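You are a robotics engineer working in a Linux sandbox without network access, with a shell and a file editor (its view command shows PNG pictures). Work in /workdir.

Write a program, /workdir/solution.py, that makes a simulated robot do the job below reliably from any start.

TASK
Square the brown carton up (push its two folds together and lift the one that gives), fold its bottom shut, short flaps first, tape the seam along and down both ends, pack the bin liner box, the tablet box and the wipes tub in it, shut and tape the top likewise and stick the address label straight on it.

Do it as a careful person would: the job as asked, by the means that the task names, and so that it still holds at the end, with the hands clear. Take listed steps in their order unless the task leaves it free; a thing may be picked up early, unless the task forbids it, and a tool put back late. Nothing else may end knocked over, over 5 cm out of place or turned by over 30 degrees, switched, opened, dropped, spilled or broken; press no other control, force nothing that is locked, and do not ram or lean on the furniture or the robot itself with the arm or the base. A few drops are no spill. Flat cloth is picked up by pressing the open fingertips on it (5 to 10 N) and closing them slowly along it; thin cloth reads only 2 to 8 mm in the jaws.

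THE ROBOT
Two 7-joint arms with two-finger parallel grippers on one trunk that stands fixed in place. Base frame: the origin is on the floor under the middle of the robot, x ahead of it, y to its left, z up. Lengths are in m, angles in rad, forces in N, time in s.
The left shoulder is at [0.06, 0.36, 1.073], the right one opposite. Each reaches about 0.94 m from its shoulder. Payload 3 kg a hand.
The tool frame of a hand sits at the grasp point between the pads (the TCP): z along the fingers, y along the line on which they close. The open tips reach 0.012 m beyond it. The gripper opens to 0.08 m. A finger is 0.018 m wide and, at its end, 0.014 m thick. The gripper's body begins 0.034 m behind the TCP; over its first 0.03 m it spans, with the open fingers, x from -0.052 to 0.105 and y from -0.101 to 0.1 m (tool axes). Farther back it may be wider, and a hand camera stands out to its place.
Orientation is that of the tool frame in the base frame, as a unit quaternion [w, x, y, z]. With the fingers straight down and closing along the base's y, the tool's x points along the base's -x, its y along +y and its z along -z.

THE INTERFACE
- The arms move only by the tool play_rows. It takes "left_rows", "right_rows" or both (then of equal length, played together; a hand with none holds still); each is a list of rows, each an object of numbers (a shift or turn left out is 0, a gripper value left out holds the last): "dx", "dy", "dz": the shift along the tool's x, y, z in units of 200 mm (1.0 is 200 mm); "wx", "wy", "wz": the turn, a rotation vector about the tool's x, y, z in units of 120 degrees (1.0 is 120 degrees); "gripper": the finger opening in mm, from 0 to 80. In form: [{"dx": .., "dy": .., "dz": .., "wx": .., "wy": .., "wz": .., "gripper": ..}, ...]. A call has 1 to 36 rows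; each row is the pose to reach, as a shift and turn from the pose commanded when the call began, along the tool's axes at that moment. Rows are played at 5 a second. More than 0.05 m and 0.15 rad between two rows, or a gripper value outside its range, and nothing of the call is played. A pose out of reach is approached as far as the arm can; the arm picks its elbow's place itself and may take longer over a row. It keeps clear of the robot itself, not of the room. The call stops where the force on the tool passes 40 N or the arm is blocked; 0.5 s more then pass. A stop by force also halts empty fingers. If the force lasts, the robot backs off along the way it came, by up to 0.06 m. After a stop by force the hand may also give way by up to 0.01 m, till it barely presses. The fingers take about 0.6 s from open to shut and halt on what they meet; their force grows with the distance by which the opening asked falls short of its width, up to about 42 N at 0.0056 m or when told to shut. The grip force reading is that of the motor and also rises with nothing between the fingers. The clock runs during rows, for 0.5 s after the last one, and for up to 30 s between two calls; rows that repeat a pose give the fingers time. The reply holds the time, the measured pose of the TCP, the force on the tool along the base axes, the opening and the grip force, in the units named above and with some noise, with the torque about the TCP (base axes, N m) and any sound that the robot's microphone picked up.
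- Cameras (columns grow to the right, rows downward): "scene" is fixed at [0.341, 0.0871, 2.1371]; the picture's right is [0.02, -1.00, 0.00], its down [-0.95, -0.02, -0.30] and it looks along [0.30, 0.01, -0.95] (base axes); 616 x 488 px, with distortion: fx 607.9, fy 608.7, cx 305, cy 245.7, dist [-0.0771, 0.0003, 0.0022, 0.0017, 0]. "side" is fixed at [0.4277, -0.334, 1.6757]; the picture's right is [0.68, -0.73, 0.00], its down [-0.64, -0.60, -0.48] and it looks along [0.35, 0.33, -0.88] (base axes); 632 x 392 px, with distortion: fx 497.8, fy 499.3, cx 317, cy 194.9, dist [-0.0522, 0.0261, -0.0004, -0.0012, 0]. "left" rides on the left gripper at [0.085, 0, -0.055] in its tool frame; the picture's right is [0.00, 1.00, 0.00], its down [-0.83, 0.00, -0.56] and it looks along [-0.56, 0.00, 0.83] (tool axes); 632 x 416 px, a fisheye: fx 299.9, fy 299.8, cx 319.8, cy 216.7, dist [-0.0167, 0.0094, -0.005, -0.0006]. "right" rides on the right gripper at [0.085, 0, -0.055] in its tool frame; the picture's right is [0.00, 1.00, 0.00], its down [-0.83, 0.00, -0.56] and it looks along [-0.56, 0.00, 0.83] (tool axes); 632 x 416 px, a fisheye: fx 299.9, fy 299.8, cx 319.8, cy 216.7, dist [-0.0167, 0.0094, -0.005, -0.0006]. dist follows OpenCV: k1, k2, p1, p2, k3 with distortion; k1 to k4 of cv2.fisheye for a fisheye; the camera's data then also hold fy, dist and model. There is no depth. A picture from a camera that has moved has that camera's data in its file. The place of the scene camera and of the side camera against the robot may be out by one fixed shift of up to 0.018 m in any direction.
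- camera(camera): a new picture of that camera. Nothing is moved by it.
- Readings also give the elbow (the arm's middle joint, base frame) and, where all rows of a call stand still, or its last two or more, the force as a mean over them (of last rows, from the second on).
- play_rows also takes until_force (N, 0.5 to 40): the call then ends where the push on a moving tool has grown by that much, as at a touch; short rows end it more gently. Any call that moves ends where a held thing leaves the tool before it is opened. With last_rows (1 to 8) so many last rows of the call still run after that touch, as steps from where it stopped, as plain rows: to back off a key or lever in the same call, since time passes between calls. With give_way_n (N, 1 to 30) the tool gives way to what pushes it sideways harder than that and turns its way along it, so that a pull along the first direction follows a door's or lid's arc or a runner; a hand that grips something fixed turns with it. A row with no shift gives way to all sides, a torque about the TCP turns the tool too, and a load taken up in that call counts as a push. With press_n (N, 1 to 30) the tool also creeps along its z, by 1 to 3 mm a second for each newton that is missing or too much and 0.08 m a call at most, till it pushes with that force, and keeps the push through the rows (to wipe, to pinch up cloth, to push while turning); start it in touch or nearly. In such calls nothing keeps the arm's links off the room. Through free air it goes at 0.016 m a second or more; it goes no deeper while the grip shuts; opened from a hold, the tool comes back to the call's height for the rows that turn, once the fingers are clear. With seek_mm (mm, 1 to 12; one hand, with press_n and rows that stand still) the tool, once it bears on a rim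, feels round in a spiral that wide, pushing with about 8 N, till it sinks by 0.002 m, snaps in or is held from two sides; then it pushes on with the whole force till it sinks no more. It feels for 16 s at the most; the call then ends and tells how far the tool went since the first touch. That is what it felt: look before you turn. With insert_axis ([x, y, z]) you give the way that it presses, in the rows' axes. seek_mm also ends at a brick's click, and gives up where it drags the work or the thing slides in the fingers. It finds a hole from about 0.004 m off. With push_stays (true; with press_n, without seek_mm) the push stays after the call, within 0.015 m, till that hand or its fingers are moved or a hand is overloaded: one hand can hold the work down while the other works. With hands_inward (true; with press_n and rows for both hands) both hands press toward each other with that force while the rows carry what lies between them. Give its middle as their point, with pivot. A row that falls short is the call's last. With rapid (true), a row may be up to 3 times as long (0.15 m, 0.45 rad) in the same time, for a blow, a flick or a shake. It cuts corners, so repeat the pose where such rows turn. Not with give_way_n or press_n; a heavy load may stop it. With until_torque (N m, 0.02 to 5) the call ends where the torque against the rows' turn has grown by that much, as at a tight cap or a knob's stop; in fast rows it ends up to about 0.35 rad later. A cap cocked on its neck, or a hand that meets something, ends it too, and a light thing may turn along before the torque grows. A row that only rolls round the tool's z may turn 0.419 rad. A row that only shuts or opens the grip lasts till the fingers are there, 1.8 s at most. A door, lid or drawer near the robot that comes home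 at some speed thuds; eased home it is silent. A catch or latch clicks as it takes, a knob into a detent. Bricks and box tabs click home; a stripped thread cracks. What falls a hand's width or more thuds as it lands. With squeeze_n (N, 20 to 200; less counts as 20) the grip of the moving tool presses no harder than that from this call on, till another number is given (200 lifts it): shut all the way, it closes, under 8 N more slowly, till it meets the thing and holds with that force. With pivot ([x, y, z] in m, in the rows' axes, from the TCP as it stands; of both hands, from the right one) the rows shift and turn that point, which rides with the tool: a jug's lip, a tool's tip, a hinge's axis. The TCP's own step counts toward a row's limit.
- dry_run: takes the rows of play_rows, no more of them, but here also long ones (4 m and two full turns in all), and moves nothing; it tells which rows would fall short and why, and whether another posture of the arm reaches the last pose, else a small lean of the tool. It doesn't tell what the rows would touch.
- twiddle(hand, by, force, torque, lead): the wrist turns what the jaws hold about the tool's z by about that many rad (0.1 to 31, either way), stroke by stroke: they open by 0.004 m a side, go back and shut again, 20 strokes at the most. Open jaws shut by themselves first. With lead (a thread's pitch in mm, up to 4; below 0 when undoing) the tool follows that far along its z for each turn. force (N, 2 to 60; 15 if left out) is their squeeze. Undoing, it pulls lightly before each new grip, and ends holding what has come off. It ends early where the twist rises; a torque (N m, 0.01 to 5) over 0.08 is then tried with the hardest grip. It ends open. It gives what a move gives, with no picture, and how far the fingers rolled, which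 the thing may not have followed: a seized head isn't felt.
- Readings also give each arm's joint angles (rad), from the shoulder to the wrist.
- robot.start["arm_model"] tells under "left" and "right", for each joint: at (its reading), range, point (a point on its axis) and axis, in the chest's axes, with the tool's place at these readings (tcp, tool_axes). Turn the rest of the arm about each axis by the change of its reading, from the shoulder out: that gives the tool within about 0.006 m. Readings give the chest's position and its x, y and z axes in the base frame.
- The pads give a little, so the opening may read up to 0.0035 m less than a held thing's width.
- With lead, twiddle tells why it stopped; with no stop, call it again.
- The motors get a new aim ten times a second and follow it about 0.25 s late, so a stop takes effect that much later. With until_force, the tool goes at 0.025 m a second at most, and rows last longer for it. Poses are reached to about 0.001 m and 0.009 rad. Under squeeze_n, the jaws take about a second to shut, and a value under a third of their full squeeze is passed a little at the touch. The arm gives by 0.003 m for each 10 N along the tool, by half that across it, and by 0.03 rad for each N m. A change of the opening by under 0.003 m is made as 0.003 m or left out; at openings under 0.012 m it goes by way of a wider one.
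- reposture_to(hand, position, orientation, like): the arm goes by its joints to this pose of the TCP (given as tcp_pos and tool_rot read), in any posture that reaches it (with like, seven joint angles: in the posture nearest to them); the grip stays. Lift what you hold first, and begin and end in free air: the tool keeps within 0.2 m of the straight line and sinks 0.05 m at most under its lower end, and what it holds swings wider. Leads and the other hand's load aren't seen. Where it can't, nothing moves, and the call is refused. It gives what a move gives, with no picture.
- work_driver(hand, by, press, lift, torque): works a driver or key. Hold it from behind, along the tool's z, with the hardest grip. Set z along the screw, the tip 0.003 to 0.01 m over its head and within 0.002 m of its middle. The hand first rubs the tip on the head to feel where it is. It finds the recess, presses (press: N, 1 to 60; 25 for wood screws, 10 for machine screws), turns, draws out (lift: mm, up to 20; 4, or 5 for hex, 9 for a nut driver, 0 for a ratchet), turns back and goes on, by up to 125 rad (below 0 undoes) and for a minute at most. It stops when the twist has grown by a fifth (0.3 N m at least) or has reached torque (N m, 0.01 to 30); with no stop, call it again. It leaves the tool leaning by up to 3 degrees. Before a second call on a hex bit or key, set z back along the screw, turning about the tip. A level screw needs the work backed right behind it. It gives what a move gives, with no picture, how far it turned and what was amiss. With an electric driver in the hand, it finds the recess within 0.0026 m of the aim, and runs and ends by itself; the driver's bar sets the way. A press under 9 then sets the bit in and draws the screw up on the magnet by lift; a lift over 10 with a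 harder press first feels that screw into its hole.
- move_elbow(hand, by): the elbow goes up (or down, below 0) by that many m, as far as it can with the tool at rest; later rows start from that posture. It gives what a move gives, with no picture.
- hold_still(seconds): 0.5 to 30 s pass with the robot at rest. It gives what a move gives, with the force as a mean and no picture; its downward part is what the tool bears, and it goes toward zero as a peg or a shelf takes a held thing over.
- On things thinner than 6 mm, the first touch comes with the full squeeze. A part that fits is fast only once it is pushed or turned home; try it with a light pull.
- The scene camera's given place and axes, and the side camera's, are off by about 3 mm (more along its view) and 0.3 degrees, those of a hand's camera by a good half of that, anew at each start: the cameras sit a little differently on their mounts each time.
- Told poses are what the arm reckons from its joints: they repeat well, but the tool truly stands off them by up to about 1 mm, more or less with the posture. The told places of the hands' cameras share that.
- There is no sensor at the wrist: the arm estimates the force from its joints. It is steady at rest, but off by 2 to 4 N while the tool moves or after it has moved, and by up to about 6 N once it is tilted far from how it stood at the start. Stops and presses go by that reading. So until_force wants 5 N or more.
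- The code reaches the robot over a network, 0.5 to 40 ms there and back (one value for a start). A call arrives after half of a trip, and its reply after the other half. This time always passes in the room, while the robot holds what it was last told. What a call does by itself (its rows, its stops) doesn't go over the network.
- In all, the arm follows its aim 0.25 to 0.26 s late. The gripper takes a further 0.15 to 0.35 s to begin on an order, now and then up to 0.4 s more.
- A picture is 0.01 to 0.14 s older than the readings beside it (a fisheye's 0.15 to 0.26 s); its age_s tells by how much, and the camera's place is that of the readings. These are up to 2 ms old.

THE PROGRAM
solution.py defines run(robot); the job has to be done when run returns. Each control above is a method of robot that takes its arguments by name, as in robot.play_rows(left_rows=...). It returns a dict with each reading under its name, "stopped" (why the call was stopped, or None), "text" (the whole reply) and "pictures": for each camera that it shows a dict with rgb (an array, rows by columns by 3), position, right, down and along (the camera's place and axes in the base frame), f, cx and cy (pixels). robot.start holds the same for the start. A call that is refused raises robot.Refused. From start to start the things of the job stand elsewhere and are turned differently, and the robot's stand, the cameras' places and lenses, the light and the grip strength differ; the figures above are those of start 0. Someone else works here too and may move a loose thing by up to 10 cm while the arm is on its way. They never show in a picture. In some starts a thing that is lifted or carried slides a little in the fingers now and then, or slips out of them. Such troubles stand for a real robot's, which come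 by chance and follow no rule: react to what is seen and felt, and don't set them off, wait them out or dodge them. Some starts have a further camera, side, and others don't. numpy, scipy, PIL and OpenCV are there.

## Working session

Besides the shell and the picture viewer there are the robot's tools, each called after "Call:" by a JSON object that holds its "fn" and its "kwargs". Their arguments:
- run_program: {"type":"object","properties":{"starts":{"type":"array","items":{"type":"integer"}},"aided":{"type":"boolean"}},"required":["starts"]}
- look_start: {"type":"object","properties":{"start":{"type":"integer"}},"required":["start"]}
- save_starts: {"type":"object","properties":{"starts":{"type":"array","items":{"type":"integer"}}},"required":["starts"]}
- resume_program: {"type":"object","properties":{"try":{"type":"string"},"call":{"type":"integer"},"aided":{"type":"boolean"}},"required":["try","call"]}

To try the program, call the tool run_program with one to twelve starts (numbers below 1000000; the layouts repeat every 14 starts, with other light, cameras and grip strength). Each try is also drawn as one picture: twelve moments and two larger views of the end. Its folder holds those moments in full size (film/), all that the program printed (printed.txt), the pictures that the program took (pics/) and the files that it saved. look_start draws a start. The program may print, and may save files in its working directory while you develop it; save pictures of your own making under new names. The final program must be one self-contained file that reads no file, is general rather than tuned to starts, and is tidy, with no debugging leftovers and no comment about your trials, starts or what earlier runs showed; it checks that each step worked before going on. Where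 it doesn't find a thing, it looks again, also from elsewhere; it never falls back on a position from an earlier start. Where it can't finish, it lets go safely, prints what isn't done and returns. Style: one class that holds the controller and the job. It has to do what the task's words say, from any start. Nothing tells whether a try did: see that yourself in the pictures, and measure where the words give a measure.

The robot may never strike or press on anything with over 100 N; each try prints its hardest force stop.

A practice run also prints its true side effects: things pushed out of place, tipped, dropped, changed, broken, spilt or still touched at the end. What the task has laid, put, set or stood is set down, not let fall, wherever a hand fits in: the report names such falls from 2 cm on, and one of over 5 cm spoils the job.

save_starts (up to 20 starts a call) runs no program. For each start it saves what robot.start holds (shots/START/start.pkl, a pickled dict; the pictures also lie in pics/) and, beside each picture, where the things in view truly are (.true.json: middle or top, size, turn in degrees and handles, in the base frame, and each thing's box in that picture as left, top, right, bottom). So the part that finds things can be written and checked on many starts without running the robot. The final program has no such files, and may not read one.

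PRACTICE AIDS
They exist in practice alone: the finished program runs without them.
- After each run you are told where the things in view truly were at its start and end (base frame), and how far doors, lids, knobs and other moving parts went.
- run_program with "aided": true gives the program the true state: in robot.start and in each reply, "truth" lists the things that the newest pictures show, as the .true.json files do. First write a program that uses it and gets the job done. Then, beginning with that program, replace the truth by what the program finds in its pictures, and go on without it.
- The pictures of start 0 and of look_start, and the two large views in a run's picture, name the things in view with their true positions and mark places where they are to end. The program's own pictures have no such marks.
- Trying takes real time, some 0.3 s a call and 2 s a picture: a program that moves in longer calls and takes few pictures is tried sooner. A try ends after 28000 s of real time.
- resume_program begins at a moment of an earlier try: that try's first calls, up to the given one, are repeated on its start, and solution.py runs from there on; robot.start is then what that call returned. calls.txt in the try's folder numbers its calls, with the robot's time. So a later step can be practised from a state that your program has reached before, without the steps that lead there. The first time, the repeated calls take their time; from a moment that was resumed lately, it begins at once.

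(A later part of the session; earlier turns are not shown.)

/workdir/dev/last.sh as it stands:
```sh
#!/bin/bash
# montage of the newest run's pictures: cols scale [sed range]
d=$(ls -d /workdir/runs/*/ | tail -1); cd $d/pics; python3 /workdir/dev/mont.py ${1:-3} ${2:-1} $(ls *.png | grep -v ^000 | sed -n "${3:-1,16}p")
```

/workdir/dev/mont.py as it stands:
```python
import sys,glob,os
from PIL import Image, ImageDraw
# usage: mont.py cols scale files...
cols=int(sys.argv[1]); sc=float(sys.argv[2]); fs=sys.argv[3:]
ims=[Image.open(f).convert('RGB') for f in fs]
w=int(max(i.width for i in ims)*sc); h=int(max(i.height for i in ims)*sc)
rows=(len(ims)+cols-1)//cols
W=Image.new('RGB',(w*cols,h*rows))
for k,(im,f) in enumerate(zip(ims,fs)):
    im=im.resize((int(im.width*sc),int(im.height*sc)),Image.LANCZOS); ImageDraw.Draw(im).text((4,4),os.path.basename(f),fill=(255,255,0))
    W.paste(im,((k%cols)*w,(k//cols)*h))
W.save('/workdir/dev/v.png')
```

View /workdir/dev/v.png

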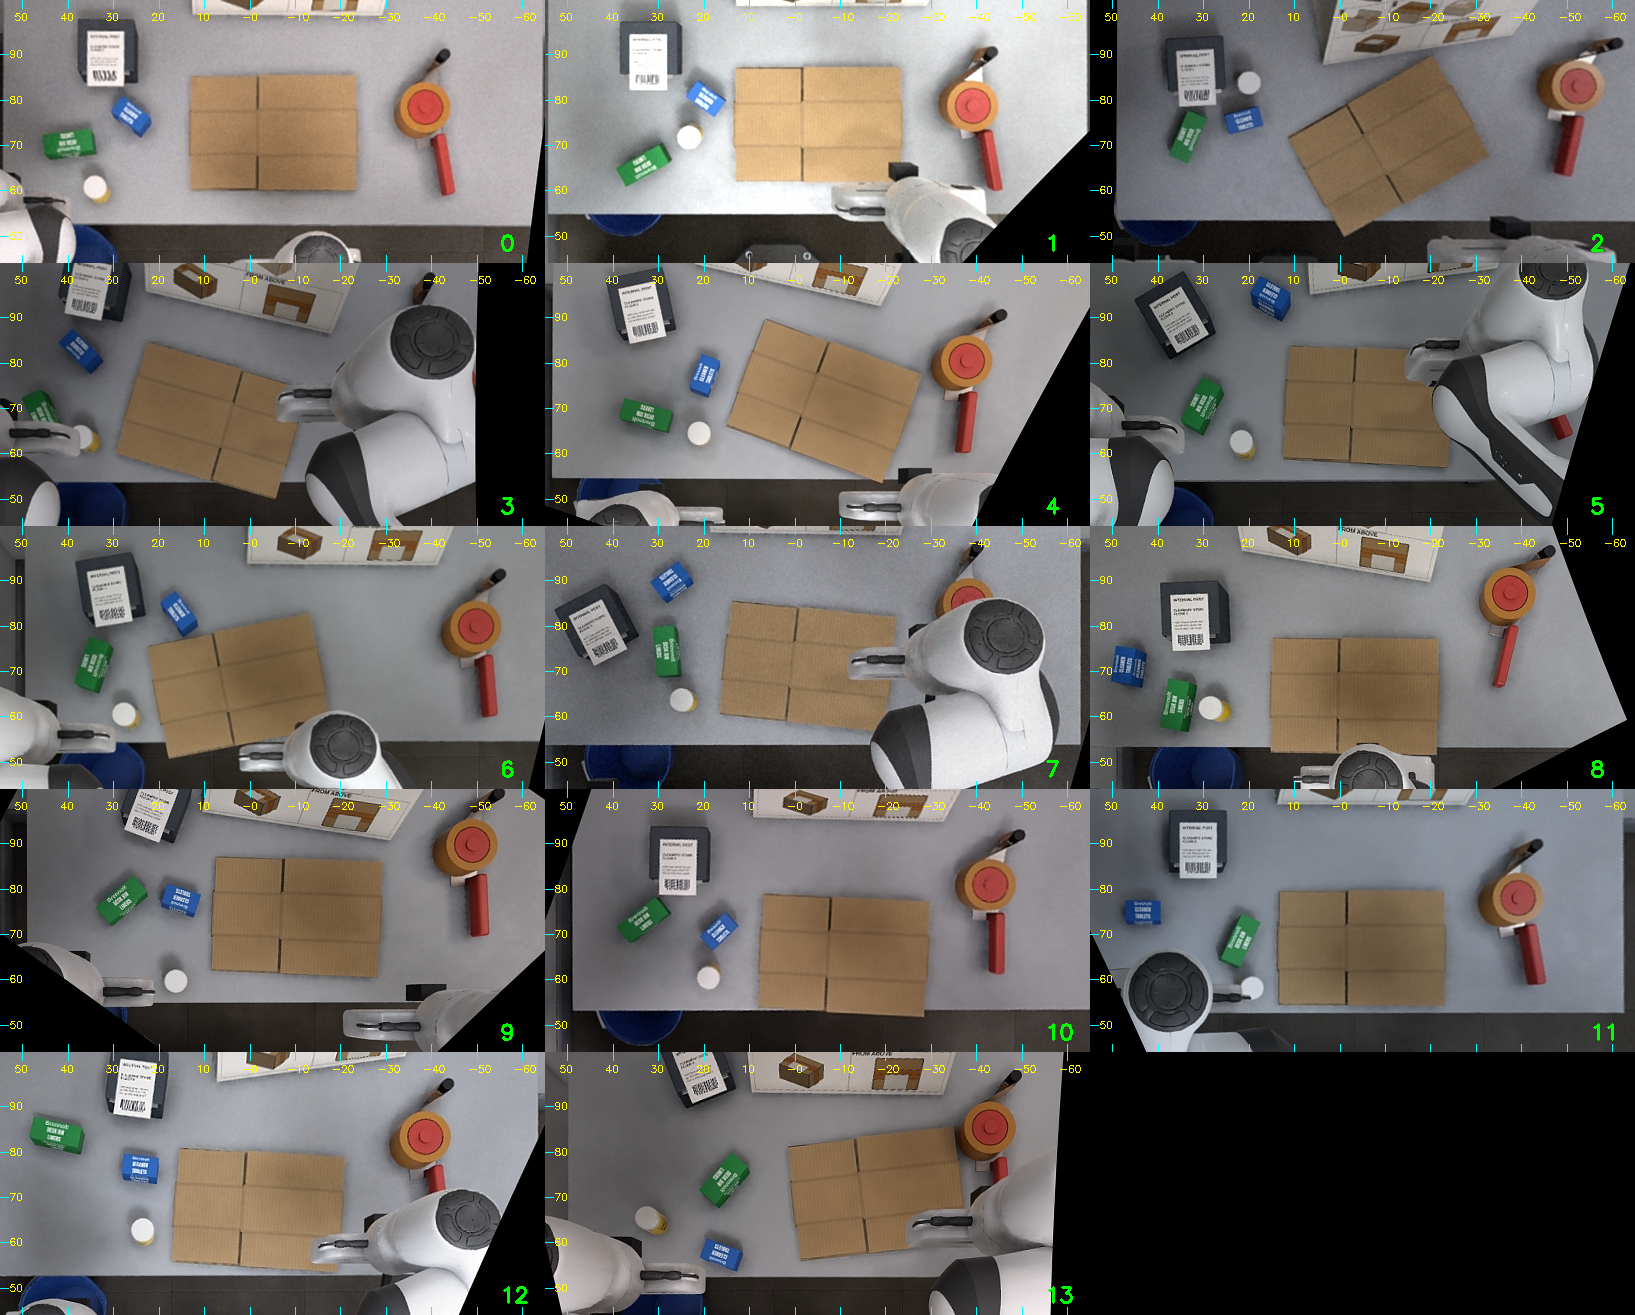

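Call:
{"fn": "resume_program", "kwargs": {"try": "035_start0", "call": 187, "aided": true}}

```text
start 0: the program crashed; ended at 388 s after 21 calls; force stops 0; side effects: none; picture: runs/036_start0/film.png
truly, at the start (base frame, m): brown carton middle [0.74, 0.025, 0.752], turned -90.0 degrees; bin liner box middle [0.708, 0.396, 0.772], turned 97.0 degrees; brown carton inside top [0.695, 0.025, 0.828], turned -90.0 degrees; tablet box middle [0.768, 0.261, 0.775], turned -127.0 degrees; wipes tub middle [0.607, 0.333, 0.785], turned 42.0 degrees; address label middle [0.875, 0.31, 0.825], turned -90.0 degrees; brown carton back bottom flap middle [0.651, -0.125, 0.761], turned to 0.0 degrees (shut 90.0, open 0.0); brown carton front bottom flap middle [0.651, 0.025, 0.752], turned to 0.0 degrees (shut 90.0, open 0.0); brown carton left bottom flap middle [0.655, 0.06, 0.758], turned to 0.0 degrees (shut 90.0, open 0.0)
truly, at the end (base frame, m): brown carton middle [0.667, -0.157, 0.802], turned 179.0 degrees; bin liner box middle [0.708, 0.396, 0.772], turned 97.0 degrees; brown carton inside top [0.668, -0.08, 0.758], turned 179.0 degrees; tablet box middle [0.768, 0.261, 0.775], turned -127.0 degrees; wipes tub middle [0.607, 0.333, 0.785], turned 42.0 degrees; address label middle [0.875, 0.31, 0.825], turned -90.0 degrees; brown carton front bottom flap middle [0.668, -0.119, 0.752], turned to 90.2 degrees (shut 90.0, open 0.0); brown carton back wall middle [0.663, -0.003, 0.802], turned to 92.5 degrees (shut 90.0, open 0.0); brown carton right bottom flap middle [0.591, -0.078, 0.756], turned to 89.9 degrees (shut 90.0, open 0.0); brown carton back bottom flap middle [0.662, -0.042, 0.752], turned to 90.1 degrees (shut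 90.0, open 0.0); brown carton right wall middle [0.553, -0.079, 0.802], turned to 87.5 degrees (shut 90.0, open 0.0); brown carton front top flap middle [0.667, -0.183, 0.881], turned to -42.2 degrees (shut 90.0, open 0.0); brown carton right top flap middle [0.553, -0.079, 0.887], turned to 0.4 degrees (shut 90.0, open 0.0); brown carton left bottom flap middle [0.739, -0.083, 0.756], turned to 89.9 degrees (shut 90.0, open 0.0); brown carton back top flap middle [0.663, 0.022, 0.881], turned to -42.4 degrees (shut 90.0, open 0.0); brown carton left wall middle [0.777, -0.082, 0.802], turned to 87.5 degrees (shut 90.0, open 0.0)
truly, parts that move: brown carton back bottom flap turns from 90 (shut) to 0 (open) degrees: 0 at the start, 0 to 90.3 on the way, 90.1 at the end; brown carton front bottom flap turns from 90 (shut) to 0 (open) degrees: 0 at the start, 0 to 90.3 on the way, 90.2 at the end; brown carton left bottom flap turns from 90 (shut) to 0 (open) degrees: 0 at the start, 0 to 90 on the way, 89.9 at the end; brown carton left wall turns from 90 (shut) to 0 (open) degrees: 87.5 at the start, 87.5 to 87.5 on the way, 87.5 at the end; brown carton back wall turns from 90 (shut) to 0 (open) degrees: 92.5 at the start, 92.5 to 92.5 on the way, 92.5 at the end; brown carton right bottom flap turns from 90 (shut) to 0 (open) degrees: 90 at the start, 89.9 to 90 on the way, 89.9 at the end; brown carton left top flap turns from 90 (shut) to 0 (open) degrees: -0 at the start, -0 to 1.3 on the way, 1.2 at the end; brown carton front top flap turns from 90 (shut) to 0 (open) degrees: 0.8 at the start, -73.8 to 0.9 on the way, -42.2 at the end
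splay t=348 |l [666 38 883] e[-0.5 -0.2 4.0] F[-2.3 -1.8 7.8] w0.0 |r [664 -198 883] e[0.0 -0.5 4.2] F[-2.8 -0.1 6.0] w0.0
   front [0.667, -0.157, 0.802] 179.0 t90 lW=87.5 bW=92.5 rB=89.9 fB=90.2 bB=90.1 lT=1.2 rT=1.1 fT=-73.8 bT=-74.1 
   front [0.667, -0.157, 0.802] 179.0 t90 bW=92.5 rT=1.1 fT=-42.2 bT=-42.4 
   box [ 0.665 -0.08 ] 89.0 shear [2.5]
grip t=376 |l [574 272 1069] e[0.1 -0.1 0.1] F[-1.2 -0.5 2.0] w0.0 T[-0.05 -0.05 0.05] q[-1.02 1.72 2.10 2.05 -1.42 2.04 -3.64]
in t=384 |l [666 -93 855] e[0.8 -1.3 -0.3] F[-1.9 0.4 1.2] w0.0 T[-0.10 -0.18 0.07] q[-0.29 1.72 1.59 1.41 -1.52 1.19 -3.65]
tilted t=385 |l [654 -93 846] e[0.0 0.0 0.0] F[-1.2 0.7 -0.5] w0.0 T[0.05 0.12 -0.11] q[-0.28 1.74 1.60 1.37 -1.43 1.24 -3.64]
   >> left hand out of reach, approached as far as the arm can: row 3 (row 3: joint 2, 7 at its end (1 is at the sho
set t=386 |l [646 -93 836] e[0.0 0.0 0.0] F[0.9 0.1 1.8] w0.0
   >> left hand out of reach, approached as far as the arm can: row 4 (row 4: joint 2, 7 at its end (1 is at the sho
   front [0.667, -0.157, 0.802] 179.0 t90 lW=87.5 bW=92.5 lB=89.9 rB=89.9 fB=90.2 bB=90.1 fT=-42.2 bT=-42.4 
Traceback (most recent call last):
  File "solution.py", line 361, in run
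    pick(b,[0.708,0.396],97-180,0.045,24); place(b,B,-0.012,0.053,0.045,24,27,0.0225,-0.095,0.045)
                                           ~~~~~^^^^^^^^^^^^^^^^^^^^^^^^^^^^^^^^^^^^^^^^^^^^^^^^^^
  File "solution.py", line 356, in place
    b.path({L:[P(1,0.012),P(1,0.025)]+[P(t,0.09-0.065*t) for t in np.linspace(1,0,7)[1:]]}); b.move({L:P(0,0.21)},v=0.03); b.show('out',[L])
    ~~~~~~^^^^^^^^^^^^^^^^^^^^^^^^^^^^^^^^^^^^^^^^^^^^^^^^^^^^^^^^^^^^^^^^^^^^^^^^^^^^^^^^^
  File "solution.py", line 61, in path
    r=s.take(s.robot.play_rows(**args,**kw))
             ~~~~~~~~~~~~~~~~~^^^^^^^^^^^^^
Refused: row 1 steps farther than a row can; nothing moved
```

```bash
cd /workdir; dev/last.sh 3 0.75 3,8
```

```text
(no output)
```

View /workdir/dev/v.png

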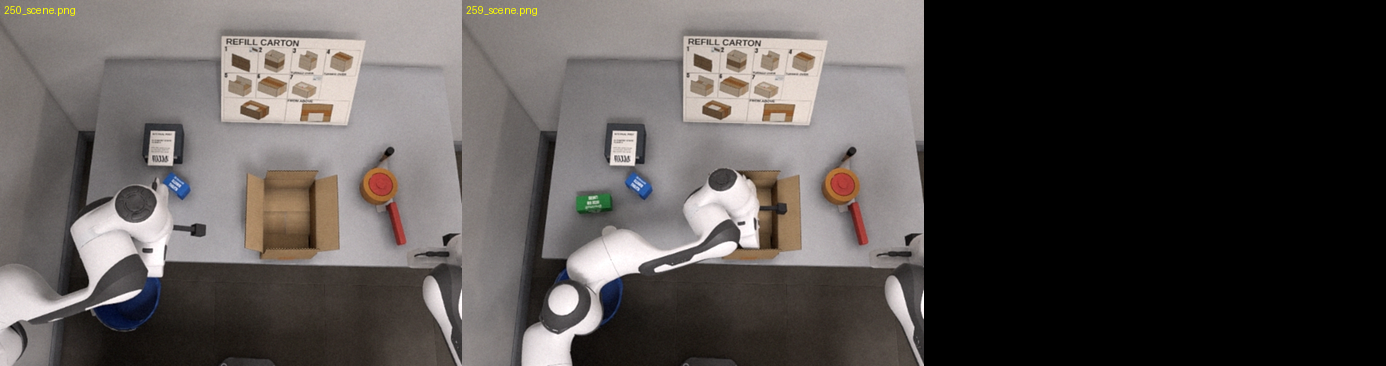

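```bash
cd /workdir; ls; ls dev; wc -l dev/*.py
```

```text
dev
pics
runs
shots
solution.py
start0
a.py
col.py
e1.py
kin.py
last.sh
lib.py
m.py
m0.png
m1.png
m2.png
mk.sh
mont.py
t.py
top.py
u.py
v.png
   18 dev/a.py
   38 dev/col.py
    6 dev/e1.py
   50 dev/kin.py
  357 dev/lib.py
    8 dev/m.py
   12 dev/mont.py
   10 dev/t.py
   15 dev/top.py
   17 dev/u.py
  531 total
```

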